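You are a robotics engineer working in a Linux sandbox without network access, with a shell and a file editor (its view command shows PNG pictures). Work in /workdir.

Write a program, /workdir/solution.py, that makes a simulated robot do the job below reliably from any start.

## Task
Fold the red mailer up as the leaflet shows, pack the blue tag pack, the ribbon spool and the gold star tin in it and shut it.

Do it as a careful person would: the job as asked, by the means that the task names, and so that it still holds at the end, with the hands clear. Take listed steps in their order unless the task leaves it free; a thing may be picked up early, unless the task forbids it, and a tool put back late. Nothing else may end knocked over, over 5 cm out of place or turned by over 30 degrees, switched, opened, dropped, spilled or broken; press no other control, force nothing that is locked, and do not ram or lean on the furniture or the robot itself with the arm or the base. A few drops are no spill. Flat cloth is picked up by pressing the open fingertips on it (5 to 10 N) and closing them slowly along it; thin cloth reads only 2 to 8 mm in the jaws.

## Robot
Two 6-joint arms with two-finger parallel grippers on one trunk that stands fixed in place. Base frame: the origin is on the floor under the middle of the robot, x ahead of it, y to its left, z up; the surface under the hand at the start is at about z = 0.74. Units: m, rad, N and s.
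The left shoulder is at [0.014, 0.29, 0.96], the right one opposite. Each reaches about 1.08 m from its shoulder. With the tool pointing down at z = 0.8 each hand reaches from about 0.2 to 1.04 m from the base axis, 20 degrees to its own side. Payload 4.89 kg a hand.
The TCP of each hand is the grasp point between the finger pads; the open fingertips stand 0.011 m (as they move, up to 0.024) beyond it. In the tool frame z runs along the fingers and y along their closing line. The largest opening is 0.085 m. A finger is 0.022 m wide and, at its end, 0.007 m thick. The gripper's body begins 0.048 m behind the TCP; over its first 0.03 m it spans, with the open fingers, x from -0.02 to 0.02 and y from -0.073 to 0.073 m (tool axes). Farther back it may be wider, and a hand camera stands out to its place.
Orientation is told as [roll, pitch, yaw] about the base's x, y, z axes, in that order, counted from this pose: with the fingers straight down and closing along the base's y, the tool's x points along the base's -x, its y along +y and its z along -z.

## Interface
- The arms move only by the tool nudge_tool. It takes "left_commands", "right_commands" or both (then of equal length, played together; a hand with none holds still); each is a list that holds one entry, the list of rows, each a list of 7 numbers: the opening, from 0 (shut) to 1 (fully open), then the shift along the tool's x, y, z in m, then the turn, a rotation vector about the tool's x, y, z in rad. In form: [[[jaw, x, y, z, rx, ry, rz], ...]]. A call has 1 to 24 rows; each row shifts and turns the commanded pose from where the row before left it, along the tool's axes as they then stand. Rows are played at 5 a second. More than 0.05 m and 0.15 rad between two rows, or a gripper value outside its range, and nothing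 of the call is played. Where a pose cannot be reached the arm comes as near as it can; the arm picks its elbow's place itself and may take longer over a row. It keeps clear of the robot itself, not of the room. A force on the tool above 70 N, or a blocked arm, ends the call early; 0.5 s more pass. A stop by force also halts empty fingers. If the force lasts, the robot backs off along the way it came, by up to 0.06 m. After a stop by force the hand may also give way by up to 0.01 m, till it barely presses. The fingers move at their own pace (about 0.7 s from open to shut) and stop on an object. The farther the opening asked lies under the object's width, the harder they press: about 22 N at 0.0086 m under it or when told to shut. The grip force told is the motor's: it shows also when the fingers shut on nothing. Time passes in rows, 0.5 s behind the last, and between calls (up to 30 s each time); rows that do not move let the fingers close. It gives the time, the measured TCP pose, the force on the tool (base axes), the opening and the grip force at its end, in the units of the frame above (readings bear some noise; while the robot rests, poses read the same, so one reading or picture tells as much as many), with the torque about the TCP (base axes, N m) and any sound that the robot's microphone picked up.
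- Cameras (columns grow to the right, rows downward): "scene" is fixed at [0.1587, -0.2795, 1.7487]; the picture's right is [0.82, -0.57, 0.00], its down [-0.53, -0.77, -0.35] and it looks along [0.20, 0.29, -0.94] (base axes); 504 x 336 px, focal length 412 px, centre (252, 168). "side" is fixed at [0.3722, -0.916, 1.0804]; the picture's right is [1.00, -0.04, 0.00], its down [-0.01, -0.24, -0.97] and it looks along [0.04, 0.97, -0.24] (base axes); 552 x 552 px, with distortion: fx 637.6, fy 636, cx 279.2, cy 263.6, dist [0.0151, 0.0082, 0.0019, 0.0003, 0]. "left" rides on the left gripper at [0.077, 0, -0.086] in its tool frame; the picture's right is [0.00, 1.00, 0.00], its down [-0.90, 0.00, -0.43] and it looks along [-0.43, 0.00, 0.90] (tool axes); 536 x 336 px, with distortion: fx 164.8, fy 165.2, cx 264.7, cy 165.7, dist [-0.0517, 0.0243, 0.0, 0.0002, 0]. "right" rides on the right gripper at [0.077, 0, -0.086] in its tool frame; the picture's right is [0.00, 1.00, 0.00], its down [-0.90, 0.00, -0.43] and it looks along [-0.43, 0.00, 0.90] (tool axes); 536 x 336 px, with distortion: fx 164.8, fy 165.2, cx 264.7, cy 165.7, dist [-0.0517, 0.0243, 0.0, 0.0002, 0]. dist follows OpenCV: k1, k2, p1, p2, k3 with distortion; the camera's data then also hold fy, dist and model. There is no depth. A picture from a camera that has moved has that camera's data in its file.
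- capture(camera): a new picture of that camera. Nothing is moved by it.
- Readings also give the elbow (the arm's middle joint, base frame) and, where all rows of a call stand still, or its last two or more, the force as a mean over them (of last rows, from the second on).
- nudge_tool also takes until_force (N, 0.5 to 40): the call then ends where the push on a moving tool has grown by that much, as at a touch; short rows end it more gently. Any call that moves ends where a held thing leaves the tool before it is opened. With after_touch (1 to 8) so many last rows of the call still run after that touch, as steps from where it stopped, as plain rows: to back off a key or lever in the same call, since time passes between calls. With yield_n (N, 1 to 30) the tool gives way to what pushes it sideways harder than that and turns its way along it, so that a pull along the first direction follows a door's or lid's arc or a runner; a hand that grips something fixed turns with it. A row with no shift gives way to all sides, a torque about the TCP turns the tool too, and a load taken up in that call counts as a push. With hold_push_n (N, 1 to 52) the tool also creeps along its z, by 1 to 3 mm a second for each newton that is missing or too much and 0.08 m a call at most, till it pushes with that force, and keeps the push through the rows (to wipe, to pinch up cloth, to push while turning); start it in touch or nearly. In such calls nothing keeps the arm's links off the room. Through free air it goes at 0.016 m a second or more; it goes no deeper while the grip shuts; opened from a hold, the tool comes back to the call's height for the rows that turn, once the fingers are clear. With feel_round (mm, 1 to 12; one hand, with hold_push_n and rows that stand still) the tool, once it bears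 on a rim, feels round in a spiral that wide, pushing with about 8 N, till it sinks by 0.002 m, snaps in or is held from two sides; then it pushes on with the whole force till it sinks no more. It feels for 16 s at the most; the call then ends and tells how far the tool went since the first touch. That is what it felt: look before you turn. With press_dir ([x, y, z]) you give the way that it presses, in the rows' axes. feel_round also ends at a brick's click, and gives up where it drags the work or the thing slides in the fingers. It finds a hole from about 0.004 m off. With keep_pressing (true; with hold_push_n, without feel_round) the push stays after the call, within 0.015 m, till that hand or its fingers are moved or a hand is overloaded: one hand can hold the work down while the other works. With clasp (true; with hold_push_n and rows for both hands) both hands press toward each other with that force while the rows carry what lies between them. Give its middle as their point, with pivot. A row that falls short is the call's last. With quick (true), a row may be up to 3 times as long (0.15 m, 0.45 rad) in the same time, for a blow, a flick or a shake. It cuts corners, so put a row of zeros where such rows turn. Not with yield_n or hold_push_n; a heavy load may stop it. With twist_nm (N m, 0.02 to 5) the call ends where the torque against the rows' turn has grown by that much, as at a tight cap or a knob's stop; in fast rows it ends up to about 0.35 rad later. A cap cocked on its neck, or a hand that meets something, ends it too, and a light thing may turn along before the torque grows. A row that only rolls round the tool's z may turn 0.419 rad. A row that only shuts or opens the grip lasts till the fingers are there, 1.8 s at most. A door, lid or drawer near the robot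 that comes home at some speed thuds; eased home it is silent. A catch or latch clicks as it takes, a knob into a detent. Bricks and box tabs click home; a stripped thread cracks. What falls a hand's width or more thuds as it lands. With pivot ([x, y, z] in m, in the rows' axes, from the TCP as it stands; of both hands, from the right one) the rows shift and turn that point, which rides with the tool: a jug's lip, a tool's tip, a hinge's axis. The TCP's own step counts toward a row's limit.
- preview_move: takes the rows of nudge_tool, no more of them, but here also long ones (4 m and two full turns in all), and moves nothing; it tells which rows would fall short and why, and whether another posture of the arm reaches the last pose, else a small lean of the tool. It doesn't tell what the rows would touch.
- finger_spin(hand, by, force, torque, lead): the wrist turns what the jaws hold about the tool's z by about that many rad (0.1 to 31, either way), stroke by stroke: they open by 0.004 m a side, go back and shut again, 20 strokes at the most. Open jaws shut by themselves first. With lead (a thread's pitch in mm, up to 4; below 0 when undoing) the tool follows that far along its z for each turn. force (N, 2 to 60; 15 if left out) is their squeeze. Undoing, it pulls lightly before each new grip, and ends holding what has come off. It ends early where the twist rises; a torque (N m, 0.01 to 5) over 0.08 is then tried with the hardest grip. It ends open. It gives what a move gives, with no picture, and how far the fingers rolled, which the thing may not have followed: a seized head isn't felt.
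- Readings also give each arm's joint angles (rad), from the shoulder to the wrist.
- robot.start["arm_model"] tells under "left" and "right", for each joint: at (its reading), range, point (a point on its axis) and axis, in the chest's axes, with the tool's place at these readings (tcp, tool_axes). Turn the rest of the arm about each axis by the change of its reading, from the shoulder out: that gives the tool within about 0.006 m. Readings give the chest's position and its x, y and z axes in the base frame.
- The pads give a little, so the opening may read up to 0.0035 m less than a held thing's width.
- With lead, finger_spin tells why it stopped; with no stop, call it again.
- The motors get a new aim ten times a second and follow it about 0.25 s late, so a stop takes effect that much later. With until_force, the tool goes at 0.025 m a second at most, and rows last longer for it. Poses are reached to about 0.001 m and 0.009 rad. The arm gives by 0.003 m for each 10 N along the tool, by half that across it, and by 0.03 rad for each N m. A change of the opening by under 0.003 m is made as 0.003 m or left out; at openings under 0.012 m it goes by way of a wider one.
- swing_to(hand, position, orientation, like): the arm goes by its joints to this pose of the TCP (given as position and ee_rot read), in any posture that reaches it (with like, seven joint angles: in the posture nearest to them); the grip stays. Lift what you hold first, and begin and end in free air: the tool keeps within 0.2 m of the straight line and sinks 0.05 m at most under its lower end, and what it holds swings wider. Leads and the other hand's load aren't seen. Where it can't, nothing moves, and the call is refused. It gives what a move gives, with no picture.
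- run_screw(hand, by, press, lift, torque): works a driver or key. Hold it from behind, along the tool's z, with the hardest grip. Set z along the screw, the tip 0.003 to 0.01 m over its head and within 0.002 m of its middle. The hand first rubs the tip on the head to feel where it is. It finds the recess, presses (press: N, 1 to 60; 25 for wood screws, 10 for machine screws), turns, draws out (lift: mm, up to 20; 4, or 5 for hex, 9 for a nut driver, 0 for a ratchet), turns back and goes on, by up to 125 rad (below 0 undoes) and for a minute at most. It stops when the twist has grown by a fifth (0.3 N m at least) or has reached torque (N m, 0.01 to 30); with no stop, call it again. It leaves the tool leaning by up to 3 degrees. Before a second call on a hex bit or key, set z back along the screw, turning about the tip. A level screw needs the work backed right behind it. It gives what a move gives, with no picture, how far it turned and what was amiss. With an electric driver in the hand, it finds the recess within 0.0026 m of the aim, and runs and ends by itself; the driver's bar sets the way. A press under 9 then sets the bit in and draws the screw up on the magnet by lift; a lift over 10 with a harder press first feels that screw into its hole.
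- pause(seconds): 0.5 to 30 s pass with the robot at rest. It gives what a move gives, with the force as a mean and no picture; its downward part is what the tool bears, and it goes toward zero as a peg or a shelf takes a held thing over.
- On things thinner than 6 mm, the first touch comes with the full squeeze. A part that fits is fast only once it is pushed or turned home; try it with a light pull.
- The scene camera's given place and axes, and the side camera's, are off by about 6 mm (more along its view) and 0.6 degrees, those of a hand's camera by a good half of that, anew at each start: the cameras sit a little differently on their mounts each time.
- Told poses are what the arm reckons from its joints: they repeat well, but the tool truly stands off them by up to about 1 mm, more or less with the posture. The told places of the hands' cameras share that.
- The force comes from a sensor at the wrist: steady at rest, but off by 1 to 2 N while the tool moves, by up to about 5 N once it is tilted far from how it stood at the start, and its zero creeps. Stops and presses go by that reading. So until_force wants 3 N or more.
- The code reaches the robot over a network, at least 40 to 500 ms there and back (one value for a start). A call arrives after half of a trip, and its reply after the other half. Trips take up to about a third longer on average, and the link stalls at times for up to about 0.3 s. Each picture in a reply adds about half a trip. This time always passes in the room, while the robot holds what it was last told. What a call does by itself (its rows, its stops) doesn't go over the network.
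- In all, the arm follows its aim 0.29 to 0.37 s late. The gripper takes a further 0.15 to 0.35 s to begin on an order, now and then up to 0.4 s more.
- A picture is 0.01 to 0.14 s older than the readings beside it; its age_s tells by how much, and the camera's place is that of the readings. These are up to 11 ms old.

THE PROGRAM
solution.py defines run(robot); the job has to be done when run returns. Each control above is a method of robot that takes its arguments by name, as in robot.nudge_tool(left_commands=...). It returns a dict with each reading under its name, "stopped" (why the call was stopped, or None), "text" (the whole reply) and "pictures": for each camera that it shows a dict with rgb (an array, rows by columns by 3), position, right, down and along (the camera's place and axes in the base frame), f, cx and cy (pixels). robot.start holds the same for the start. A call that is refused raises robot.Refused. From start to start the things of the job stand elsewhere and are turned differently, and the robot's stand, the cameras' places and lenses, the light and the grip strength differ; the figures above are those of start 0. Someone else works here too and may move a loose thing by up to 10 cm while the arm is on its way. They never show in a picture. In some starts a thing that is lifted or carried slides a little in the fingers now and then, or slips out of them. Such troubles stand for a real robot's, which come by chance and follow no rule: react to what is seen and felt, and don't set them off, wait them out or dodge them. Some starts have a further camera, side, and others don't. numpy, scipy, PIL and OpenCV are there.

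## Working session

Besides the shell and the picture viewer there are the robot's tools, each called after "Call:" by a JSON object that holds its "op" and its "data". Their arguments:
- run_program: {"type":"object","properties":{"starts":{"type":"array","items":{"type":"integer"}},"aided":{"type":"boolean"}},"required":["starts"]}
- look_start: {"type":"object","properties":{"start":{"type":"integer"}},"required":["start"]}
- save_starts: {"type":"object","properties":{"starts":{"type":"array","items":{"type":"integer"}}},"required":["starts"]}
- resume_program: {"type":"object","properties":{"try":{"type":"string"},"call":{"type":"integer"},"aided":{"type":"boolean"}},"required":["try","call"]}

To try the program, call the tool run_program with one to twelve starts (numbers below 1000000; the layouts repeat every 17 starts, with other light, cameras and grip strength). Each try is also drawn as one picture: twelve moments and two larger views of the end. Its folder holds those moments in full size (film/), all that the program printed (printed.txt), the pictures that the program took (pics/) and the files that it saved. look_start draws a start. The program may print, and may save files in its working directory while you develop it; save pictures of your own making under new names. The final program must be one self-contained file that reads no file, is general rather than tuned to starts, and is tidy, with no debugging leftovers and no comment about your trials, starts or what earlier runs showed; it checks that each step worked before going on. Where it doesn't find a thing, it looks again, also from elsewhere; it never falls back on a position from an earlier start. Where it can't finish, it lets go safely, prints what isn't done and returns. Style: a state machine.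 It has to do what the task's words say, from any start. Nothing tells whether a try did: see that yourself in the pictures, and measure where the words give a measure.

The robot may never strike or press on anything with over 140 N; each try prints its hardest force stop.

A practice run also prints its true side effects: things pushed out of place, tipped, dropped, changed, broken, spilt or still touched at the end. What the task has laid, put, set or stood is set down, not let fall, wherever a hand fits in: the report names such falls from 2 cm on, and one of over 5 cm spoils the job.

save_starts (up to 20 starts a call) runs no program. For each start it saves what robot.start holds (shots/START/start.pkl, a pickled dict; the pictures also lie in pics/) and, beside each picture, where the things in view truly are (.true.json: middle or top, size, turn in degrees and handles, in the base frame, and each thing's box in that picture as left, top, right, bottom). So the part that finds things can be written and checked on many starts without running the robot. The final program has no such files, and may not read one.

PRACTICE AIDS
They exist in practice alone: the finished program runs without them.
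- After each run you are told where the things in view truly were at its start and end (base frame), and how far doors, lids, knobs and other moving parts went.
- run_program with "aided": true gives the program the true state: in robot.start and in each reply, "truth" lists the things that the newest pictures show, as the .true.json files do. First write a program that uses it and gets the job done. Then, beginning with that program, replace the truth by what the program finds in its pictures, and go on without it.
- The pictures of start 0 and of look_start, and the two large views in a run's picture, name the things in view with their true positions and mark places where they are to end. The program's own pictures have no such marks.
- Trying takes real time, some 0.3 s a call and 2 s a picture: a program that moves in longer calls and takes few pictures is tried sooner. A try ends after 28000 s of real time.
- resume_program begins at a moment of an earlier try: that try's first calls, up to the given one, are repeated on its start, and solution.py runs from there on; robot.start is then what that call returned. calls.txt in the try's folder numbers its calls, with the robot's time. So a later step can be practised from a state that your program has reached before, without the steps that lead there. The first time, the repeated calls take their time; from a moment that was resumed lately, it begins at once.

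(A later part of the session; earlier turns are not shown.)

Call:
{"op": "run_program", "data": {"starts": [220,205,208,209,212,213,214,215], "aided": true}}

```text
start 220: the program ran to its end; ended at 652 s after 373 calls; force stops 0; side effects: none; picture: runs/047_start220/film.png
truly, at the start (base frame, m): red mailer middle [0.699, 0.136, 0.741], turned -129.0 degrees; blue tag pack middle [0.542, -0.188, 0.756], turned -148.0 degrees; red mailer inside top [0.702, 0.134, 0.743], turned -129.0 degrees; ribbon spool middle [0.446, -0.036, 0.756], turned -148.0 degrees; gold star tin middle [0.494, -0.112, 0.756], turned -148.0 degrees; red mailer left front ear middle [0.698, 0.288, 0.741], turned to -0.0 degrees (shut 90.0, open 0.0); goods board middle [0.494, -0.112, 0.744], turned -148.0 degrees; red mailer front wall middle [0.623, 0.198, 0.741], turned to 0.0 degrees (shut 90.0, open 0.0); red mailer left outer wall middle [0.781, 0.237, 0.741], turned to 0.0 degrees (shut 90.0, open 0.0); red mailer left wall top middle [0.806, 0.268, 0.741], turned to 0.0 degrees (shut 90.0, open 0.0); red mailer left inner wall middle [0.83, 0.299, 0.741], turned to 0.0 degrees (shut 90.0, open 0.0); red mailer right inner wall middle [0.567, -0.026, 0.741], turned to 0.0 degrees (shut 90.0, open 0.0); red mailer right lid wing middle [0.781, -0.071, 0.741], turned to 0.0 degrees (shut 90.0, open 0.0); red mailer right back ear middle [0.7, -0.016, 0.741], turned to 0.0 degrees (shut 90.0, open 0.0); red mailer right wall top middle [0.592, 0.004, 0.741], turned to 0.0 degrees (shut 90.0, open 0.0); red mailer right front ear middle [0.55, 0.106, 0.741], turned to -0.0 degrees (shut 90.0, open 0.0)
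truly, at the end (base frame, m): red mailer middle [0.707, 0.084, 0.741], turned -81.0 degrees; blue tag pack middle [0.701, 0.125, 0.751], turned -168.0 degrees; red mailer inside top [0.711, 0.085, 0.743], turned -81.0 degrees; ribbon spool middle [0.738, 0.069, 0.751], turned -147.0 degrees; gold star tin middle [0.686, 0.062, 0.751], turned -146.0 degrees; red mailer right wall top middle [0.722, -0.005, 0.814], turned to 93.0 degrees (shut 90.0, open 0.0); red mailer left wall top middle [0.693, 0.173, 0.814], turned to 93.0 degrees (shut 90.0, open 0.0); red mailer right front ear middle [0.688, -0.011, 0.777], turned to 89.6 degrees (shut 90.0, open 0.0); red mailer left front ear middle [0.659, 0.167, 0.777], turned to 89.5 degrees (shut 90.0, open 0.0); red mailer right outer wall middle [0.722, -0.008, 0.778], turned to 89.6 degrees (shut 90.0, open 0.0); red mailer left outer wall middle [0.692, 0.176, 0.778], turned to 89.6 degrees (shut 90.0, open 0.0); red mailer right lid wing middle [0.721, 0.006, 0.785], turned to 95.9 degrees (shut 90.0, open 0.0); red mailer left lid wing middle [0.696, 0.162, 0.785], turned to 95.7 degrees (shut 90.0, open 0.0); red mailer right inner wall middle [0.721, -0.001, 0.778], turned to 86.4 degrees (shut 90.0, open 0.0); red mailer left inner wall middle [0.694, 0.169, 0.778], turned to 86.4 degrees (shut 90.0, open 0.0); red mailer right back ear middle [0.755, 0.0, 0.776], turned to 89.6 degrees (shut 90.0, open 0.0)
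truly, parts that move: red mailer left front ear turns from 90 (shut) to 0 (open) degrees: -0 at the start, -70 to 153.1 on the way, 89.5 at the end; red mailer front wall turns from 90 (shut) to 0 (open) degrees: 0 at the start, 0 to 160.3 on the way, 89.3 at the end; red mailer left outer wall turns from 90 (shut) to 0 (open) degrees: 0 at the start, -0.9 to 90.4 on the way, 89.6 at the end; red mailer left wall top turns from 90 (shut) to 0 (open) degrees: 0 at the start, -4 to 94.4 on the way, 93 at the end; red mailer left inner wall turns from 90 (shut) to 0 (open) degrees: 0 at the start, 0 to 126.6 on the way, 86.4 at the end; red mailer right inner wall turns from 90 (shut) to 0 (open) degrees: 0 at the start, 0 to 129 on the way, 86.4 at the end; red mailer right lid wing turns from 90 (shut) to 0 (open) degrees: 0 at the start, 0 to 164.5 on the way, 95.9 at the end; red mailer right back ear turns from 90 (shut) to 0 (open) degrees: 0 at the start, -72.8 to 152.4 on the way, 89.6 at the end
search
survey
raise lid
set wall back wall
slide
raise front
set wall front wall
fold ears right
fold ears left
raise side left
roll side left
raise side right
roll side right
pack blue tag pack
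  setback: stopped in row 9 (right hand): the arm was blocked (forearm on something outside); the commanded pose is now the measured one
pack blue tag pack
pack ribbon spool
pack gold star tin
fold wing left
fold wing right
bend flap
shut lid
inspect
The mailer is folded, packed and shut.

start 205: the program ran to its end; ended at 489 s after 256 calls; force stops 0; side effects: none; picture: runs/047_start205/film.png
truly, at the start (base frame, m): red mailer middle [0.365, 0.1, 0.741], turned -62.0 degrees; blue tag pack middle [0.505, -0.225, 0.756], turned -96.0 degrees; red mailer inside top [0.369, 0.101, 0.743], turned -62.0 degrees; ribbon spool middle [0.326, -0.207, 0.756], turned -96.0 degrees; gold star tin middle [0.415, -0.216, 0.756], turned -96.0 degrees; red mailer right lid wing middle [0.588, 0.095, 0.741], turned to 0.0 degrees (shut 90.0, open 0.0); red mailer right back ear middle [0.506, 0.042, 0.741], turned to 0.0 degrees (shut 90.0, open 0.0); red mailer lid middle [0.536, 0.192, 0.741], turned to -0.0 degrees (shut 90.0, open 0.0); red mailer back wall middle [0.452, 0.146, 0.741], turned to -0.0 degrees (shut 90.0, open 0.0); red mailer tuck flap middle [0.618, 0.236, 0.741], turned to -0.0 degrees (shut 90.0, open 0.0); red mailer right outer wall middle [0.427, -0.015, 0.741], turned to 0.0 degrees (shut 90.0, open 0.0); red mailer right wall top middle [0.446, -0.05, 0.741], turned to 0.0 degrees (shut 90.0, open 0.0); red mailer right inner wall middle [0.464, -0.085, 0.741], turned to 0.0 degrees (shut 90.0, open 0.0); red mailer left lid wing middle [0.485, 0.288, 0.741], turned to 0.0 degrees (shut 90.0, open 0.0); red mailer left back ear middle [0.395, 0.249, 0.741], turned to 0.0 degrees (shut 90.0, open 0.0); goods board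 middle [0.415, -0.216, 0.744], turned -96.0 degrees
truly, at the end (base frame, m): red mailer middle [0.611, 0.134, 0.741], turned -89.0 degrees; blue tag pack middle [0.474, -0.226, 0.756], turned -94.0 degrees; red mailer inside top [0.615, 0.134, 0.743], turned -89.0 degrees; ribbon spool middle [0.326, -0.207, 0.756], turned -96.0 degrees; gold star tin middle [0.402, -0.214, 0.756], turned -96.0 degrees; red mailer left lid wing middle [0.671, 0.245, 0.875], turned to 0.0 degrees (shut 90.0, open 0.0); red mailer right lid wing middle [0.676, 0.026, 0.875], turned to 0.1 degrees (shut 90.0, open 0.0); red mailer left wall top middle [0.609, 0.224, 0.814], turned to 93.2 degrees (shut 90.0, open 0.0); red mailer right wall top middle [0.613, 0.044, 0.814], turned to 93.2 degrees (shut 90.0, open 0.0); red mailer right front ear middle [0.579, 0.043, 0.777], turned to 89.5 degrees (shut 90.0, open 0.0); red mailer left front ear middle [0.575, 0.223, 0.777], turned to 89.5 degrees (shut 90.0, open 0.0); red mailer tuck flap middle [0.664, 0.135, 0.966], turned to 17.5 degrees (shut 90.0, open 0.0); red mailer right outer wall middle [0.613, 0.04, 0.778], turned to 89.6 degrees (shut 90.0, open 0.0); red mailer left outer wall middle [0.609, 0.227, 0.778], turned to 89.6 degrees (shut 90.0, open 0.0); red mailer right inner wall middle [0.613, 0.047, 0.778], turned to 86.3 degrees (shut 90.0, open 0.0); red mailer left inner wall middle [0.609, 0.22, 0.778], turned to 86.2 degrees (shut 90.0, open 0.0)
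truly, parts that move: red mailer right lid wing turns from 90 (shut) to 0 (open) degrees: 0 at the start, 0 to 0.1 on the way, 0.1 at the end; red mailer right back ear turns from 90 (shut) to 0 (open) degrees: 0 at the start, -74.3 to 152.7 on the way, 89.5 at the end; red mailer lid turns from 90 (shut) to 0 (open) degrees: -0 at the start, -0 to 9.2 on the way, 0.8 at the end; red mailer back wall turns from 90 (shut) to 0 (open) degrees: -0 at the start, -0 to 161.3 on the way, 89.2 at the end; red mailer tuck flap turns from 90 (shut) to 0 (open) degrees: -0 at the start, -7 to 79.7 on the way, 17.5 at the end; red mailer right outer wall turns from 90 (shut) to 0 (open) degrees: 0 at the start, -0.5 to 90.4 on the way, 89.6 at the end; red mailer right wall top turns from 90 (shut) to 0 (open) degrees: 0 at the start, -4 to 94.2 on the way, 93.2 at the end; red mailer right inner wall turns from 90 (shut) to 0 (open) degrees: 0 at the start, 0 to 129.2 on the way, 86.3 at the end
search
survey
raise lid
set wall back wall
raise front
set wall front wall
fold ears right
fold ears left
raise side left
roll side left
raise side right
roll side right
pack blue tag pack
  setback: stopped in row 5 (right hand): the held thing left the tool; the commanded pose is now the measured one
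pack blue tag pack
  setback: a finger came down on the blue tag pack
pack blue tag pack
  setback: a finger came down on the blue tag pack
Not done: "pack blue tag pack" and the steps after it.

start 208: the program ran to its end; ended at 763 s after 359 calls; force stops 0; side effects: none; picture: runs/047_start208/film.png
truly, at the start (base frame, m): red mailer middle [0.321, 0.151, 0.741], turned -104.0 degrees; blue tag pack middle [0.463, -0.163, 0.756], turned -75.0 degrees; red mailer inside top [0.325, 0.15, 0.743], turned -104.0 degrees; ribbon spool middle [0.289, -0.21, 0.756], turned -75.0 degrees; gold star tin middle [0.376, -0.187, 0.756], turned -75.0 degrees; red mailer left lid wing middle [0.536, 0.209, 0.741], turned to 0.0 degrees (shut 90.0, open 0.0); red mailer lid middle [0.509, 0.103, 0.741], turned to -0.0 degrees (shut 90.0, open 0.0); red mailer left back ear middle [0.444, 0.241, 0.741], turned to 0.0 degrees (shut 90.0, open 0.0); red mailer back wall middle [0.416, 0.127, 0.741], turned to -0.0 degrees (shut 90.0, open 0.0); red mailer tuck flap middle [0.599, 0.08, 0.741], turned to -0.0 degrees (shut 90.0, open 0.0); goods board middle [0.376, -0.187, 0.744], turned -75.0 degrees; red mailer left outer wall middle [0.353, 0.277, 0.741], turned to 0.0 degrees (shut 90.0, open 0.0); red mailer right lid wing middle [0.482, -0.003, 0.741], turned to 0.0 degrees (shut 90.0, open 0.0); red mailer left wall top middle [0.363, 0.316, 0.741], turned to 0.0 degrees (shut 90.0, open 0.0); mailer leaflet middle [0.833, 0.243, 0.873], turned -79.0 degrees; red mailer left inner wall middle [0.373, 0.354, 0.741], turned to 0.0 degrees (shut 90.0, open 0.0)
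truly, at the end (base frame, m): red mailer middle [0.557, 0.196, 0.741], turned -88.0 degrees; blue tag pack middle [0.56, 0.238, 0.751], turned 8.0 degrees; red mailer inside top [0.561, 0.196, 0.743], turned -88.0 degrees; ribbon spool middle [0.589, 0.178, 0.751], turned -44.0 degrees; gold star tin middle [0.533, 0.176, 0.751], turned -74.0 degrees; red mailer right wall top middle [0.56, 0.106, 0.814], turned to 92.6 degrees (shut 90.0, open 0.0); red mailer left wall top middle [0.553, 0.286, 0.814], turned to 93.2 degrees (shut 90.0, open 0.0); red mailer right front ear middle [0.526, 0.105, 0.777], turned to 89.5 degrees (shut 90.0, open 0.0); red mailer left front ear middle [0.519, 0.285, 0.777], turned to 89.6 degrees (shut 90.0, open 0.0); red mailer right outer wall middle [0.56, 0.103, 0.778], turned to 89.6 degrees (shut 90.0, open 0.0); red mailer left outer wall middle [0.553, 0.289, 0.778], turned to 89.6 degrees (shut 90.0, open 0.0); red mailer right lid wing middle [0.561, 0.117, 0.785], turned to 96.8 degrees (shut 90.0, open 0.0); red mailer left lid wing middle [0.555, 0.275, 0.785], turned to 96.9 degrees (shut 90.0, open 0.0); red mailer right inner wall middle [0.56, 0.11, 0.778], turned to 86.8 degrees (shut 90.0, open 0.0); red mailer left inner wall middle [0.554, 0.282, 0.778], turned to 86.2 degrees (shut 90.0, open 0.0); red mailer right back ear middle [0.593, 0.107, 0.776], turned to 89.6 degrees (shut 90.0, open 0.0)
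truly, parts that move: red mailer left lid wing turns from 90 (shut) to 0 (open) degrees: 0 at the start, 0 to 165.3 on the way, 96.9 at the end; red mailer lid turns from 90 (shut) to 0 (open) degrees: -0 at the start, -3.3 to 91.2 on the way, 91.2 at the end; red mailer left back ear turns from 90 (shut) to 0 (open) degrees: 0 at the start, -75.3 to 154 on the way, 89.6 at the end; red mailer back wall turns from 90 (shut) to 0 (open) degrees: -0 at the start, -0 to 161.6 on the way, 91 at the end; red mailer tuck flap turns from 90 (shut) to 0 (open) degrees: -0 at the start, -5.8 to 106.4 on the way, 88.5 at the end; red mailer left outer wall turns from 90 (shut) to 0 (open) degrees: 0 at the start, 0 to 90.4 on the way, 89.6 at the end; red mailer right lid wing turns from 90 (shut) to 0 (open) degrees: 0 at the start, 0 to 165.4 on the way, 96.8 at the end; red mailer left wall top turns from 90 (shut) to 0 (open) degrees: 0 at the start, -4 to 94.8 on the way, 93.2 at the end
search
survey
raise lid
set wall back wall
raise front
set wall front wall
fold ears right
fold ears left
raise side left
roll side left
raise side right
roll side right
pack blue tag pack
pack ribbon spool
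pack gold star tin
  setback: the gold star tin is not in the hand
pack gold star tin
fold wing left
fold wing right
bend flap
shut lid
inspect
The mailer is folded, packed and shut.

start 209: the program ran to its end; ended at 634 s after 339 calls; force stops 0; side effects: none; picture: runs/047_start209/film.png
truly, at the start (base frame, m): red mailer middle [0.429, 0.119, 0.741], turned -87.0 degrees; blue tag pack middle [0.589, -0.278, 0.756], turned -93.0 degrees; red mailer inside top [0.433, 0.119, 0.743], turned -87.0 degrees; ribbon spool middle [0.409, -0.27, 0.756], turned -93.0 degrees; gold star tin middle [0.499, -0.274, 0.756], turned -93.0 degrees; red mailer back wall middle [0.527, 0.123, 0.741], turned to -0.0 degrees (shut 90.0, open 0.0); red mailer lid middle [0.623, 0.127, 0.741], turned to -0.0 degrees (shut 90.0, open 0.0); red mailer right back ear middle [0.531, 0.005, 0.741], turned to 0.0 degrees (shut 90.0, open 0.0); red mailer right lid wing middle [0.628, 0.018, 0.741], turned to 0.0 degrees (shut 90.0, open 0.0); red mailer left back ear middle [0.52, 0.24, 0.741], turned to 0.0 degrees (shut 90.0, open 0.0); red mailer left lid wing middle [0.618, 0.237, 0.741], turned to 0.0 degrees (shut 90.0, open 0.0); goods board middle [0.499, -0.274, 0.744], turned -93.0 degrees; red mailer tuck flap middle [0.716, 0.132, 0.741], turned to -0.0 degrees (shut 90.0, open 0.0); red mailer right outer wall middle [0.435, -0.011, 0.741], turned to 0.0 degrees (shut 90.0, open 0.0); red mailer left outer wall middle [0.423, 0.248, 0.741], turned to 0.0 degrees (shut 90.0, open 0.0); red mailer right wall top middle [0.436, -0.051, 0.741], turned to 0.0 degrees (shut 90.0, open 0.0)
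truly, at the end (base frame, m): red mailer middle [0.619, 0.084, 0.741], turned -88.0 degrees; blue tag pack middle [0.622, 0.126, 0.751], turned -174.0 degrees; red mailer inside top [0.623, 0.084, 0.743], turned -88.0 degrees; ribbon spool middle [0.651, 0.067, 0.751], turned -92.0 degrees; gold star tin middle [0.594, 0.065, 0.751], turned -92.0 degrees; red mailer right wall top middle [0.622, -0.006, 0.814], turned to 92.3 degrees (shut 90.0, open 0.0); red mailer left wall top middle [0.615, 0.174, 0.814], turned to 93.0 degrees (shut 90.0, open 0.0); red mailer right front ear middle [0.588, -0.007, 0.777], turned to 89.5 degrees (shut 90.0, open 0.0); red mailer left front ear middle [0.581, 0.173, 0.777], turned to 89.6 degrees (shut 90.0, open 0.0); red mailer right outer wall middle [0.622, -0.009, 0.778], turned to 89.6 degrees (shut 90.0, open 0.0); red mailer left outer wall middle [0.615, 0.178, 0.778], turned to 89.6 degrees (shut 90.0, open 0.0); red mailer right lid wing middle [0.623, 0.005, 0.785], turned to 96.3 degrees (shut 90.0, open 0.0); red mailer left lid wing middle [0.617, 0.163, 0.785], turned to 96.9 degrees (shut 90.0, open 0.0); red mailer right inner wall middle [0.622, -0.002, 0.778], turned to 87.1 degrees (shut 90.0, open 0.0); red mailer left inner wall middle [0.615, 0.171, 0.778], turned to 86.5 degrees (shut 90.0, open 0.0); red mailer right back ear middle [0.655, -0.004, 0.776], turned to 89.6 degrees (shut 90.0, open 0.0)
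truly, parts that move: red mailer back wall turns from 90 (shut) to 0 (open) degrees: -0 at the start, -0 to 161.2 on the way, 91 at the end; red mailer lid turns from 90 (shut) to 0 (open) degrees: -0 at the start, -3.4 to 91.2 on the way, 91.2 at the end; red mailer right back ear turns from 90 (shut) to 0 (open) degrees: 0 at the start, -74 to 153.3 on the way, 89.6 at the end; red mailer right lid wing turns from 90 (shut) to 0 (open) degrees: 0 at the start, 0 to 165 on the way, 96.3 at the end; red mailer left back ear turns from 90 (shut) to 0 (open) degrees: 0 at the start, -74 to 153.7 on the way, 89.6 at the end; red mailer left lid wing turns from 90 (shut) to 0 (open) degrees: 0 at the start, 0 to 166.8 on the way, 96.9 at the end; red mailer tuck flap turns from 90 (shut) to 0 (open) degrees: -0 at the start, -6.8 to 109.3 on the way, 88.5 at the end; red mailer right outer wall turns from 90 (shut) to 0 (open) degrees: 0 at the start, -0.2 to 90.4 on the way, 89.6 at the end
search
survey
raise lid
set wall back wall
raise front
set wall front wall
fold ears right
fold ears left
raise side left
roll side left
raise side right
roll side right
pack blue tag pack
pack ribbon spool
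pack gold star tin
fold wing left
fold wing right
bend flap
shut lid
inspect
The mailer is folded, packed and shut.

start 212: the program ran to its end; ended at 339 s after 149 calls; force stops 0; side effects: none; picture: runs/047_start212/film.png
truly, at the start (base frame, m): red mailer middle [0.459, 0.168, 0.741], turned -73.0 degrees; blue tag pack middle [0.6, -0.246, 0.756], turned -91.0 degrees; red mailer inside top [0.463, 0.169, 0.743], turned -73.0 degrees; ribbon spool middle [0.42, -0.244, 0.756], turned -91.0 degrees; gold star tin middle [0.51, -0.245, 0.756], turned -91.0 degrees; red mailer lid middle [0.645, 0.225, 0.741], turned to -0.0 degrees (shut 90.0, open 0.0); red mailer tuck flap middle [0.734, 0.252, 0.741], turned to -0.0 degrees (shut 90.0, open 0.0); goods board middle [0.51, -0.245, 0.744], turned -91.0 degrees; red mailer left lid wing middle [0.613, 0.329, 0.741], turned to 0.0 degrees (shut 90.0, open 0.0); red mailer back wall middle [0.553, 0.196, 0.741], turned to -0.0 degrees (shut 90.0, open 0.0); red mailer right lid wing middle [0.677, 0.12, 0.741], turned to 0.0 degrees (shut 90.0, open 0.0); red mailer left back ear middle [0.517, 0.308, 0.741], turned to 0.0 degrees (shut 90.0, open 0.0); red mailer right back ear middle [0.586, 0.084, 0.741], turned to 0.0 degrees (shut 90.0, open 0.0); red mailer right inner wall middle [0.521, -0.032, 0.741], turned to 0.0 degrees (shut 90.0, open 0.0); red mailer left outer wall middle [0.421, 0.292, 0.741], turned to 0.0 degrees (shut 90.0, open 0.0); red mailer right outer wall middle [0.497, 0.043, 0.741], turned to 0.0 degrees (shut 90.0, open 0.0)
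truly, at the end (base frame, m): red mailer middle [0.537, 0.152, 0.741], turned -79.0 degrees; blue tag pack middle [0.6, -0.246, 0.756], turned -91.0 degrees; red mailer inside top [0.541, 0.153, 0.743], turned -79.0 degrees; ribbon spool middle [0.42, -0.244, 0.756], turned -91.0 degrees; gold star tin middle [0.51, -0.245, 0.756], turned -91.0 degrees; red mailer right lid wing middle [0.632, 0.059, 0.874], turned to 0.1 degrees (shut 90.0, open 0.0); red mailer left lid wing middle [0.59, 0.274, 0.874], turned to 0.0 degrees (shut 90.0, open 0.0); red mailer left front ear middle [0.435, 0.246, 0.775], turned to -38.6 degrees (shut 90.0, open 0.0); red mailer right front ear middle [0.517, 0.057, 0.779], turned to 90.8 degrees (shut 90.0, open 0.0); red mailer tuck flap middle [0.609, 0.166, 0.965], turned to 17.9 degrees (shut 90.0, open 0.0); red mailer right back ear middle [0.591, 0.071, 0.78], turned to 90.3 degrees (shut 90.0, open 0.0); red mailer right wall top middle [0.569, -0.015, 0.742], turned to 0.2 degrees (shut 90.0, open 0.0); red mailer left wall top middle [0.505, 0.319, 0.742], turned to 0.2 degrees (shut 90.0, open 0.0); red mailer right inner wall middle [0.577, -0.053, 0.742], turned to 0.1 degrees (shut 90.0, open 0.0); red mailer left inner wall middle [0.498, 0.357, 0.742], turned to -0.0 degrees (shut 90.0, open 0.0); red mailer right outer wall middle [0.562, 0.024, 0.742], turned to 0.0 degrees (shut 90.0, open 0.0)
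truly, parts that move: red mailer lid turns from 90 (shut) to 0 (open) degrees: -0 at the start, -0 to 8.2 on the way, 0.9 at the end; red mailer tuck flap turns from 90 (shut) to 0 (open) degrees: -0 at the start, -6.6 to 80.6 on the way, 17.9 at the end; red mailer left lid wing turns from 90 (shut) to 0 (open) degrees: 0 at the start, 0 to 0 on the way, 0 at the end; red mailer back wall turns from 90 (shut) to 0 (open) degrees: -0 at the start, -0 to 161.5 on the way, 83.7 at the end; red mailer right lid wing turns from 90 (shut) to 0 (open) degrees: 0 at the start, 0 to 0.1 on the way, 0.1 at the end; red mailer left back ear turns from 90 (shut) to 0 (open) degrees: 0 at the start, -75 to 0 on the way, -38.5 at the end; red mailer right back ear turns from 90 (shut) to 0 (open) degrees: 0 at the start, -75 to 151.7 on the way, 90.3 at the end; red mailer right inner wall turns from 90 (shut) to 0 (open) degrees: 0 at the start, 0 to 0.1 on the way, 0.1 at the end
search
survey
raise lid
set wall back wall
raise front
set wall front wall
fold ears right
  setback: an ear sticks out
fold ears right
  setback: an ear sticks out
fold ears right
  setback: an ear sticks out
Not done: "fold ears right" and the steps after it.

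start 213: the program ran to its end; ended at 708 s after 339 calls; force stops 0; side effects: none; picture: runs/047_start213/film.png
truly, at the start (base frame, m): red mailer middle [0.441, 0.099, 0.741], turned -81.0 degrees; blue tag pack middle [0.577, -0.21, 0.756], turned -80.0 degrees; red mailer inside top [0.445, 0.1, 0.743], turned -81.0 degrees; ribbon spool middle [0.399, -0.24, 0.756], turned -80.0 degrees; gold star tin middle [0.488, -0.225, 0.756], turned -80.0 degrees; red mailer left lid wing middle [0.616, 0.239, 0.741], turned to 0.0 degrees (shut 90.0, open 0.0); red mailer tuck flap middle [0.725, 0.146, 0.741], turned to -0.0 degrees (shut 90.0, open 0.0); mailer leaflet middle [0.92, 0.192, 0.873], turned -97.0 degrees; red mailer lid middle [0.633, 0.131, 0.741], turned to -0.0 degrees (shut 90.0, open 0.0); red mailer left back ear middle [0.518, 0.231, 0.741], turned to 0.0 degrees (shut 90.0, open 0.0); red mailer back wall middle [0.538, 0.115, 0.741], turned to -0.0 degrees (shut 90.0, open 0.0); red mailer right lid wing middle [0.651, 0.023, 0.741], turned to 0.0 degrees (shut 90.0, open 0.0); goods board middle [0.488, -0.225, 0.744], turned -80.0 degrees; red mailer left outer wall middle [0.42, 0.227, 0.741], turned to 0.0 degrees (shut 90.0, open 0.0); red mailer right back ear middle [0.556, -0.001, 0.741], turned to 0.0 degrees (shut 90.0, open 0.0); red mailer left wall top middle [0.414, 0.267, 0.741], turned to 0.0 degrees (shut 90.0, open 0.0)
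truly, at the end (base frame, m): red mailer middle [0.619, 0.145, 0.741], turned -99.0 degrees; blue tag pack middle [0.63, 0.186, 0.751], turned -3.0 degrees; red mailer inside top [0.623, 0.144, 0.743], turned -99.0 degrees; ribbon spool middle [0.646, 0.123, 0.751], turned -80.0 degrees; gold star tin middle [0.591, 0.132, 0.751], turned -80.0 degrees; red mailer right wall top middle [0.605, 0.056, 0.814], turned to 92.5 degrees (shut 90.0, open 0.0); red mailer left wall top middle [0.633, 0.234, 0.814], turned to 92.9 degrees (shut 90.0, open 0.0); red mailer right front ear middle [0.571, 0.061, 0.777], turned to 89.5 degrees (shut 90.0, open 0.0); red mailer left front ear middle [0.599, 0.239, 0.777], turned to 89.5 degrees (shut 90.0, open 0.0); red mailer right outer wall middle [0.604, 0.053, 0.778], turned to 89.6 degrees (shut 90.0, open 0.0); red mailer right lid wing middle [0.608, 0.066, 0.785], turned to 94.8 degrees (shut 90.0, open 0.0); red mailer left outer wall middle [0.633, 0.237, 0.778], turned to 89.6 degrees (shut 90.0, open 0.0); red mailer left lid wing middle [0.632, 0.223, 0.785], turned to 95.7 degrees (shut 90.0, open 0.0); red mailer right inner wall middle [0.605, 0.06, 0.778], turned to 86.9 degrees (shut 90.0, open 0.0); red mailer left inner wall middle [0.632, 0.23, 0.778], turned to 86.5 degrees (shut 90.0, open 0.0); red mailer right back ear middle [0.638, 0.051, 0.776], turned to 89.6 degrees (shut 90.0, open 0.0)
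truly, parts that move: red mailer left lid wing turns from 90 (shut) to 0 (open) degrees: 0 at the start, 0 to 164 on the way, 95.7 at the end; red mailer tuck flap turns from 90 (shut) to 0 (open) degrees: -0 at the start, -6.4 to 108.8 on the way, 88.5 at the end; red mailer lid turns from 90 (shut) to 0 (open) degrees: -0 at the start, -3.6 to 91.2 on the way, 91.2 at the end; red mailer left back ear turns from 90 (shut) to 0 (open) degrees: 0 at the start, -75.4 to 151 on the way, 89.6 at the end; red mailer back wall turns from 90 (shut) to 0 (open) degrees: -0 at the start, -0 to 161.6 on the way, 91 at the end; red mailer right lid wing turns from 90 (shut) to 0 (open) degrees: 0 at the start, 0 to 162.6 on the way, 94.8 at the end; red mailer left outer wall turns from 90 (shut) to 0 (open) degrees: 0 at the start, 0 to 90.4 on the way, 89.6 at the end; red mailer right back ear turns from 90 (shut) to 0 (open) degrees: 0 at the start, -75.4 to 153 on the way, 89.6 at the end
search
survey
raise lid
set wall back wall
raise front
set wall front wall
fold ears right
fold ears left
raise side left
roll side left
raise side right
roll side right
pack blue tag pack
pack ribbon spool
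pack gold star tin
fold wing left
fold wing right
bend flap
shut lid
inspect
The mailer is folded, packed and shut.

start 214: the program ran to its end; ended at 658 s after 345 calls; force stops 0; side effects: none; picture: runs/047_start214/film.png
truly, at the start (base frame, m): red mailer middle [0.367, 0.063, 0.741], turned -120.0 degrees; blue tag pack middle [0.516, -0.263, 0.756], turned -76.0 degrees; red mailer inside top [0.371, 0.061, 0.743], turned -120.0 degrees; ribbon spool middle [0.342, -0.306, 0.756], turned -76.0 degrees; gold star tin middle [0.429, -0.284, 0.756], turned -76.0 degrees; red mailer left back ear middle [0.509, 0.118, 0.741], turned to 0.0 degrees (shut 90.0, open 0.0); red mailer left lid wing middle [0.59, 0.062, 0.741], turned to 0.0 degrees (shut 90.0, open 0.0); goods board middle [0.429, -0.284, 0.744], turned -76.0 degrees; red mailer left outer wall middle [0.431, 0.176, 0.741], turned to 0.0 degrees (shut 90.0, open 0.0); red mailer left wall top middle [0.451, 0.211, 0.741], turned to 0.0 degrees (shut 90.0, open 0.0); red mailer back wall middle [0.452, 0.015, 0.741], turned to -0.0 degrees (shut 90.0, open 0.0); red mailer left inner wall middle [0.47, 0.245, 0.741], turned to 0.0 degrees (shut 90.0, open 0.0); red mailer lid middle [0.536, -0.033, 0.741], turned to -0.0 degrees (shut 90.0, open 0.0); red mailer tuck flap middle [0.617, -0.078, 0.741], turned to -0.0 degrees (shut 90.0, open 0.0); red mailer left front ear middle [0.341, 0.213, 0.741], turned to -0.0 degrees (shut 90.0, open 0.0); advent wreath leaflet middle [0.684, -0.8, 0.833], turned -90.0 degrees
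truly, at the end (base frame, m): red mailer middle [0.608, 0.096, 0.741], turned -89.0 degrees; blue tag pack middle [0.615, 0.138, 0.751], turned 7.0 degrees; red mailer inside top [0.612, 0.096, 0.743], turned -89.0 degrees; ribbon spool middle [0.639, 0.078, 0.751], turned -15.0 degrees; gold star tin middle [0.584, 0.077, 0.751], turned -76.0 degrees; red mailer right wall top middle [0.61, 0.006, 0.814], turned to 92.6 degrees (shut 90.0, open 0.0); red mailer left wall top middle [0.606, 0.186, 0.814], turned to 92.6 degrees (shut 90.0, open 0.0); red mailer right front ear middle [0.576, 0.005, 0.777], turned to 89.6 degrees (shut 90.0, open 0.0); red mailer left front ear middle [0.572, 0.186, 0.777], turned to 89.6 degrees (shut 90.0, open 0.0); red mailer right outer wall middle [0.61, 0.003, 0.778], turned to 89.6 degrees (shut 90.0, open 0.0); red mailer left outer wall middle [0.606, 0.19, 0.778], turned to 89.6 degrees (shut 90.0, open 0.0); red mailer right lid wing middle [0.611, 0.018, 0.785], turned to 96.9 degrees (shut 90.0, open 0.0); red mailer left lid wing middle [0.608, 0.176, 0.785], turned to 95.6 degrees (shut 90.0, open 0.0); red mailer right inner wall middle [0.61, 0.01, 0.778], turned to 86.9 degrees (shut 90.0, open 0.0); red mailer left inner wall middle [0.606, 0.183, 0.778], turned to 86.8 degrees (shut 90.0, open 0.0); red mailer right back ear middle [0.643, 0.007, 0.776], turned to 89.6 degrees (shut 90.0, open 0.0)
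truly, parts that move: red mailer left back ear turns from 90 (shut) to 0 (open) degrees: 0 at the start, -74.3 to 153.2 on the way, 89.6 at the end; red mailer left lid wing turns from 90 (shut) to 0 (open) degrees: 0 at the start, 0 to 163.6 on the way, 95.6 at the end; red mailer left outer wall turns from 90 (shut) to 0 (open) degrees: 0 at the start, 0 to 90.4 on the way, 89.6 at the end; red mailer left wall top turns from 90 (shut) to 0 (open) degrees: 0 at the start, -4.1 to 94.2 on the way, 92.6 at the end; red mailer back wall turns from 90 (shut) to 0 (open) degrees: -0 at the start, -0 to 161.3 on the way, 91 at the end; red mailer left inner wall turns from 90 (shut) to 0 (open) degrees: 0 at the start, 0 to 128.5 on the way, 86.8 at the end; red mailer lid turns from 90 (shut) to 0 (open) degrees: -0 at the start, -3.7 to 91.2 on the way, 91.2 at the end; red mailer tuck flap turns from 90 (shut) to 0 (open) degrees: -0 at the start, -6.4 to 106.9 on the way, 88.5 at the end
search
survey
raise lid
set wall back wall
raise front
set wall front wall
fold ears right
fold ears left
raise side left
roll side left
raise side right
roll side right
pack blue tag pack
pack ribbon spool
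pack gold star tin
fold wing left
fold wing right
bend flap
shut lid
inspect
The mailer is folded, packed and shut.

start 215: the program ran to its end; ended at 343 s after 150 calls; force stops 0; side effects: none; picture: runs/047_start215/film.png
truly, at the start (base frame, m): red mailer middle [0.406, 0.103, 0.741], turned -85.0 degrees; blue tag pack middle [0.548, -0.285, 0.756], turned -87.0 degrees; red mailer inside top [0.41, 0.104, 0.743], turned -85.0 degrees; ribbon spool middle [0.368, -0.293, 0.756], turned -87.0 degrees; gold star tin middle [0.458, -0.289, 0.756], turned -87.0 degrees; red mailer back wall middle [0.504, 0.111, 0.741], turned to -0.0 degrees (shut 90.0, open 0.0); red mailer lid middle [0.6, 0.119, 0.741], turned to -0.0 degrees (shut 90.0, open 0.0); red mailer left lid wing middle [0.591, 0.228, 0.741], turned to 0.0 degrees (shut 90.0, open 0.0); red mailer left back ear middle [0.493, 0.228, 0.741], turned to 0.0 degrees (shut 90.0, open 0.0); red mailer right lid wing middle [0.609, 0.01, 0.741], turned to 0.0 degrees (shut 90.0, open 0.0); red mailer right back ear middle [0.512, -0.006, 0.741], turned to 0.0 degrees (shut 90.0, open 0.0); red mailer tuck flap middle [0.693, 0.127, 0.741], turned to -0.0 degrees (shut 90.0, open 0.0); red mailer left outer wall middle [0.396, 0.233, 0.741], turned to 0.0 degrees (shut 90.0, open 0.0); goods board middle [0.458, -0.289, 0.744], turned -87.0 degrees; red mailer right outer wall middle [0.417, -0.026, 0.741], turned to 0.0 degrees (shut 90.0, open 0.0); red mailer left wall top middle [0.393, 0.273, 0.741], turned to 0.0 degrees (shut 90.0, open 0.0)
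truly, at the end (base frame, m): red mailer middle [0.611, 0.082, 0.741], turned -88.0 degrees; blue tag pack middle [0.548, -0.285, 0.756], turned -87.0 degrees; red mailer inside top [0.615, 0.082, 0.743], turned -88.0 degrees; ribbon spool middle [0.368, -0.293, 0.756], turned -87.0 degrees; gold star tin middle [0.458, -0.289, 0.756], turned -87.0 degrees; red mailer left lid wing middle [0.685, 0.194, 0.874], turned to 0.0 degrees (shut 90.0, open 0.0); red mailer right lid wing middle [0.691, -0.025, 0.874], turned to 0.1 degrees (shut 90.0, open 0.0); red mailer left front ear middle [0.527, 0.192, 0.775], turned to -36.3 degrees (shut 90.0, open 0.0); red mailer right front ear middle [0.576, -0.008, 0.779], turned to 91.3 degrees (shut 90.0, open 0.0); red mailer tuck flap middle [0.687, 0.084, 0.965], turned to 17.5 degrees (shut 90.0, open 0.0); red mailer right back ear middle [0.652, -0.007, 0.78], turned to 90.1 degrees (shut 90.0, open 0.0); red mailer right wall top middle [0.616, -0.088, 0.742], turned to 0.1 degrees (shut 90.0, open 0.0); red mailer left wall top middle [0.607, 0.252, 0.742], turned to 0.2 degrees (shut 90.0, open 0.0); red mailer right inner wall middle [0.617, -0.127, 0.742], turned to -0.0 degrees (shut 90.0, open 0.0); red mailer left inner wall middle [0.605, 0.291, 0.742], turned to -0.0 degrees (shut 90.0, open 0.0); red mailer right outer wall middle [0.615, -0.048, 0.742], turned to 0.0 degrees (shut 90.0, open 0.0)
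truly, parts that move: red mailer back wall turns from 90 (shut) to 0 (open) degrees: -0 at the start, -0 to 161.2 on the way, 83.1 at the end; red mailer lid turns from 90 (shut) to 0 (open) degrees: -0 at the start, -0 to 8 on the way, 1 at the end; red mailer left lid wing turns from 90 (shut) to 0 (open) degrees: 0 at the start, 0 to 0 on the way, 0 at the end; red mailer left back ear turns from 90 (shut) to 0 (open) degrees: 0 at the start, -73.8 to 0 on the way, -37.1 at the end; red mailer right lid wing turns from 90 (shut) to 0 (open) degrees: 0 at the start, 0 to 0.1 on the way, 0.1 at the end; red mailer right back ear turns from 90 (shut) to 0 (open) degrees: 0 at the start, -73.8 to 153.2 on the way, 90.1 at the end; red mailer tuck flap turns from 90 (shut) to 0 (open) degrees: -0 at the start, -7 to 80.3 on the way, 17.5 at the end; red mailer left outer wall turns from 90 (shut) to 0 (open) degrees: 0 at the start, 0 to 0.1 on the way, 0 at the end
search
survey
raise lid
set wall back wall
raise front
set wall front wall
fold ears right
  setback: an ear sticks out
fold ears right
  setback: an ear sticks out
fold ears right
  setback: an ear sticks out
Not done: "fold ears right" and the steps after it.
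```

```bash
cd /workdir; python3 dev/sum.py 047; sed -n '/=== (.pack/,$p' runs/047_start205/log.txt | cut -c1-200
```

```text
047_start205 t=488 Fmax=(48, 'roll_side:1280') agree>=0.74 poserr<=2.0
    B=67 tk=19 | F=0 B=97 | F=49 B=87 | F=94 B=87 | Rbe=88 Rfe=89 F=87 B=87 | Lbe=88 Lfe=88 F=87 B=85 | Lo=85 Li=27 | Lt=94 Li=86 | Ro=84 Ri=29 | Rt=94 Ri=86 | pack=(350,-31,16) | pack=(357,-147,16) | pack=(357,-147,16)
    ! find blue score 0.14 err [ 6. 25.] ['scene', 'right']
    ! ('pack', 'blue tag pack')@198: setback: stopped in row 5 (right hand): the held thing left the tool; the commanded pose is now the measured one
    ! find blue score 0.13 err [ 9. 24.] ['scene', 'right']
    ! ('pack', 'blue tag pack')@220: setback: a finger came down on the blue tag pack
    ! find blue score 0.13 err [ 3. 25.] ['scene', 'right']
    ! ('pack', 'blue tag pack')@240: setback: a finger came down on the blue tag pack
    ! ('pack', 'blue tag pack')@240: Not done: "pack blue tag pack" and the steps after it.
047_start208 t=762 Fmax=(46, 'roll_side:1281') agree>=0.73 poserr<=3.0
    B=67 tk=20 | F=0 B=98 | F=49 B=87 | F=94 B=87 | Rbe=88 Rfe=88 F=87 B=85 | Lbe=90 Lfe=89 F=87 B=87 | Lo=86 Li=26 | Lt=95 Li=86 | Ro=85 Ri=27 | Rt=94 Ri=86 | pack=(-48,3,11) | spool=(18,31,11) | tin=(385,-251,16) | tin=(18,-25,11) | Lw=97 | Rw=97 | tk=45 | lid=91 | lid=91 tk=88 F=90 B=91 Lw=97 Rw=97 pack=(-45,2,11) spool=(20,31,11) tin=(20,-25,11)
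    ! find white score 0.04 err [ 398. -178.] ['right', 'scene']
    ! find blue score 0.72 err [-8.  2.] ['right']
    ! find white score 0.35 err [-2.  0.] ['right']
    ! ('pack', 'gold star tin')@252: setback: the gold star tin is not in the hand
    ! find gold score 0.31 err [3. 1.] ['right']
047_start209 t=634 Fmax=(47, 'roll_side:1280') agree>=0.76 poserr<=2.0
    B=66 tk=19 | F=0 B=96 | F=48 B=87 | F=93 B=87 | Rbe=88 Rfe=88 F=86 B=85 | Lbe=90 Lfe=88 F=86 B=85 | Lo=86 Li=27 | Lt=95 Li=86 | Ro=85 Ri=27 | Rt=94 Ri=86 | pack=(-47,4,11) | spool=(18,32,11) | tin=(18,-26,11) | Lw=97 | Rw=96 | tk=44 | lid=91 | lid=91 tk=88 F=90 B=90 Lw=97 Rw=96 pack=(-43,2,11) spool=(17,29,11) tin=(18,-28,11)
    ! find blue score 0.29 err [-9. 10.] ['scene', 'right']
    ! find blue score 0.69 err [ 4. -4.] ['right']
    ! find white score 0.44 err [-2. -0.] ['right']
    ! find gold score 0.32 err [0. 1.] ['right']
047_start212 t=339 Fmax=(38, 'set_wall:1188') agree>=0.68 poserr<=3.0
    B=67 tk=20 | F=0 B=98 | F=49 B=87 | F=94 B=87 | Rbe=88 Rfe=88 F=86 B=87 | Rbe=90 Rfe=91 F=85 B=85 | Rbe=90 Rfe=91 F=85 B=84
    ! ('fold_ears', 1)@90: setback: an ear sticks out
    ! ('fold_ears', 1)@111: setback: an ear sticks out
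    ! ('fold_ears', 1)@130: setback: an ear sticks out
    ! ('fold_ears', 1)@130: Not done: "fold ears right" and the steps after it.
047_start213 t=707 Fmax=(46, 'roll_side:1281') agree>=0.75 poserr<=2.0
    B=67 tk=19 | F=0 B=98 | F=49 B=86 | F=94 B=86 | Rbe=89 Rfe=89 F=87 B=85 | Lbe=88 Lfe=89 F=87 B=85 | Lo=85 Li=27 | Lt=95 Li=86 | Ro=86 Ri=26 | Rt=94 Ri=86 | pack=(-47,2,11) | spool=(18,30,11 tilt1) | tin=(18,-25,11) | Lw=96 | Rw=95 | tk=45 | lid=91 | lid=91 tk=88 F=88 B=91 Lw=96 Rw=95 pack=(-44,2,11) spool=(15,28,11) tin=(19,-25,11)
    ! find blue score 0.70 err [-7.  4.] ['right']
    ! find white score 0.44 err [-2.  3.] ['right']
    ! find gold score 0.31 err [-0.  1.] ['right']
047_start214 t=657 Fmax=(48, 'roll_side:1281') agree>=0.76 poserr<=2.5
    B=68 tk=19 | F=0 B=97 | F=50 B=86 | F=93 B=86 | Rbe=88 Rfe=88 F=86 B=85 | Lbe=90 Lfe=89 F=86 B=85 | Lo=85 Li=27 | Lt=94 Li=86 | Ro=85 Ri=27 | Rt=94 Ri=86 | pack=(-48,6,11) | spool=(18,30,11) | tin=(18,-25,11) | Lw=96 | Rw=97 | tk=45 | lid=91 | lid=91 tk=88 F=88 B=90 Lw=96 Rw=97 pack=(-42,4,11) spool=(18,29,11) tin=(18,-28,11)
    ! find blue score 0.29 err [10.  7.] ['scene', 'right']
    ! find blue score 0.68 err [-8.  5.] ['right']
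    ! find white score 0.49 err [-0. -0.] ['right']
    ! find gold score 0.38 err [2. 1.] ['right']
047_start215 t=342 Fmax=(37, 'raise_lid:1124') agree>=0.67 poserr<=2.3
    B=67 tk=19 | F=0 B=97 | F=49 B=88 | F=93 B=88 | Rbe=90 Rfe=87 F=85 B=85 | Rbe=90 Rfe=90 F=85 B=85 | Rbe=90 Rfe=91 F=85 B=83
    ! ('fold_ears', 1)@90: setback: an ear sticks out
    ! ('fold_ears', 1)@112: setback: an ear sticks out
    ! ('fold_ears', 1)@131: setback: an ear sticks out
    ! ('fold_ears', 1)@131: Not done: "fold ears right" and the steps after it.
047_start220 t=651 Fmax=(46, 'roll_side:1280') agree>=0.78 poserr<=10.0
    B=51 tk=31 | F=0 B=96 | F=49 B=86 | F=92 B=86 | Rbe=88 Rfe=88 F=85 B=84 | Lbe=87 Lfe=88 F=85 B=84 | Lo=84 Li=29 | Lt=94 Li=86 | Ro=84 Ri=27 | Rt=95 Ri=86 | pack=(345,81,16) | pack=(-46,1,11) | spool=(19,28,11) | tin=(19,-25,11) | Lw=96 | Rw=96 | tk=44 | lid=91 | lid=91 tk=88 F=89 B=91 Lw=96 Rw=96 pack=(-43,-2,11) spool=(17,26,11) tin=(17,-27,11)
    ! find blue score 0.36 err [18. 11.] ['scene', 'right']
    ! ('pack', 'blue tag pack')@216: setback: stopped in row 9 (right hand): the arm was blocked (forearm on something outside); the commanded pose is now the measured one
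    ! find blue score 0.37 err [18.  8.] ['scene', 'right']
    ! find blue score 0.68 err [ 6. -3.] ['right']
    ! find white score 0.51 err [-1.  2.] ['right']
    ! find gold score 0.17 err [-0. -4.] ['right']
=== ('pack', 'blue tag pack') after call 198
#199 unpin:855 t414 l(-43.5,-10.8,23.7) 
#200 park:836 t418 l(-169.3,-49.9,200.5) 
   saw x=612(+0.9) y=134(+0.3) yaw=-89(+0.4) B=90(+0.5) tk=18(+0.9) F=87(-1.4) agree 0.91
#204 preview every row is in reach
#205 look_for:1331 t422 r(351.6,-109.4,199.5) w85.3 
   fit blue err [0.5 0.4 0. ] 0.0
#208 preview every row is in reach
#209 approach:1345 t428 r(357.3,-116.1,72.8) w85.3 
   find blue score 0.14 err [ 6. 25.] ['scene', 'right']
   fit blue err [ 0.4 -1.   0. ] 1.0
#212 pick:1397 t430 r(357.1,-115.1,32.0) w63.3 
#213 pick:1398 t432 r(357.2,-115.7,9.1) w63.3 TOUCH 
   fit blue err [ 0.4 -1.   0. ] 1.0
#214 pick:1402 t434 r(357.3,-115.7,12.1) w63.3 
#215 pick:1403 t436 r(357.4,-116.1,12.3) w42.3 
#216 pick:1406 t438 r(358.0,-115.4,94.4) w35.2 LEFT 
  setback: stopped in row 5 (right hand): the held thing left the tool; the commanded pose is now the measured one
#217 put_back:961 t440 l(-169.6,-49.0,200.5) r(358.0,-115.4,94.7) w35.2 
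#218 withdraw:975 t441 r(358.3,-115.3,94.3) w51.2 
#219 withdraw:978 t443 r(362.4,-116.6,149.1) w51.2 
#220 park:836 t447 r(169.8,-49.5,200.3) F(0,-0,-2) 
pack blue tag pack
=== ('pack', 'blue tag pack') after call 220
   saw x=612(+0.9) y=134(+0.3) yaw=-89(+0.5) B=90(+0.6) tk=18(+0.7) F=88(-1.4) agree 0.91
#224 preview every row is in reach
#225 look_for:1331 t450 r(353.9,-106.4,199.6) w84.8 
   fit blue err [-0.1 -0.1  0. ] 0.0
#228 preview every row is in reach
#229 approach:1345 t456 r(356.6,-116.1,71.4) w84.8 >> pack(357,-130,16)
#230 >> pack(357,-147,16)
   fit blue err [-0.6 -0.9  0. ] -2.0
#232 preview every row is in reach
#233 approach:1345 t458 r(357.7,-147.8,71.9) w84.8 
   find blue score 0.13 err [ 9. 24.] ['scene', 'right']
   fit blue err [1.8 5.2 0. ] 2.5
#236 pick:1397 t460 r(352.0,-145.0,31.8) w62.8 
#237 pick:1398 t462 r(352.1,-144.5,23.9) w62.8 TOUCH 
  setback: a finger came down on the blue tag pack
#238 withdraw:975 t464 r(351.7,-145.2,24.4) w79.2 >> tin(344,-208,16)
#239 withdraw:978 t465 r(355.6,-145.0,78.7) w78.8 
#240 park:836 t469 r(169.8,-51.0,200.8) 
pack blue tag pack
=== ('pack', 'blue tag pack') after call 240
   saw x=612(+0.8) y=134(+0.3) yaw=-89(+0.5) B=90(+0.5) tk=18(+1.0) F=88(-1.4) agree 0.91
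#244 preview every row is in reach
#245 look_for:1331 t472 r(349.3,-115.1,199.6) w85.3 
   fit blue err [ 0.9 -0.2  0. ] 0.5
#248 preview every row is in reach
#249 approach:1345 t478 r(356.3,-146.0,71.8) w85.3 
   find blue score 0.13 err [ 3. 25.] ['scene', 'right']
   fit blue err [ 1.9 12.9  0. ] -1.5
#252 pick:1397 t480 r(344.3,-144.3,32.1) w63.3 
#253 pick:1398 t482 r(344.7,-144.1,18.8) w63.6 TOUCH 
  setback: a finger came down on the blue tag pack
#254 withdraw:975 t483 r(344.4,-145.1,18.7) w79.6 >> tin(343,-219,16)
#255 withdraw:978 t485 r(347.7,-144.8,73.1) w79.2 
#256 park:836 t488 r(171.3,-50.0,200.5) 
Not done: "pack blue tag pack" and the steps after it.
```

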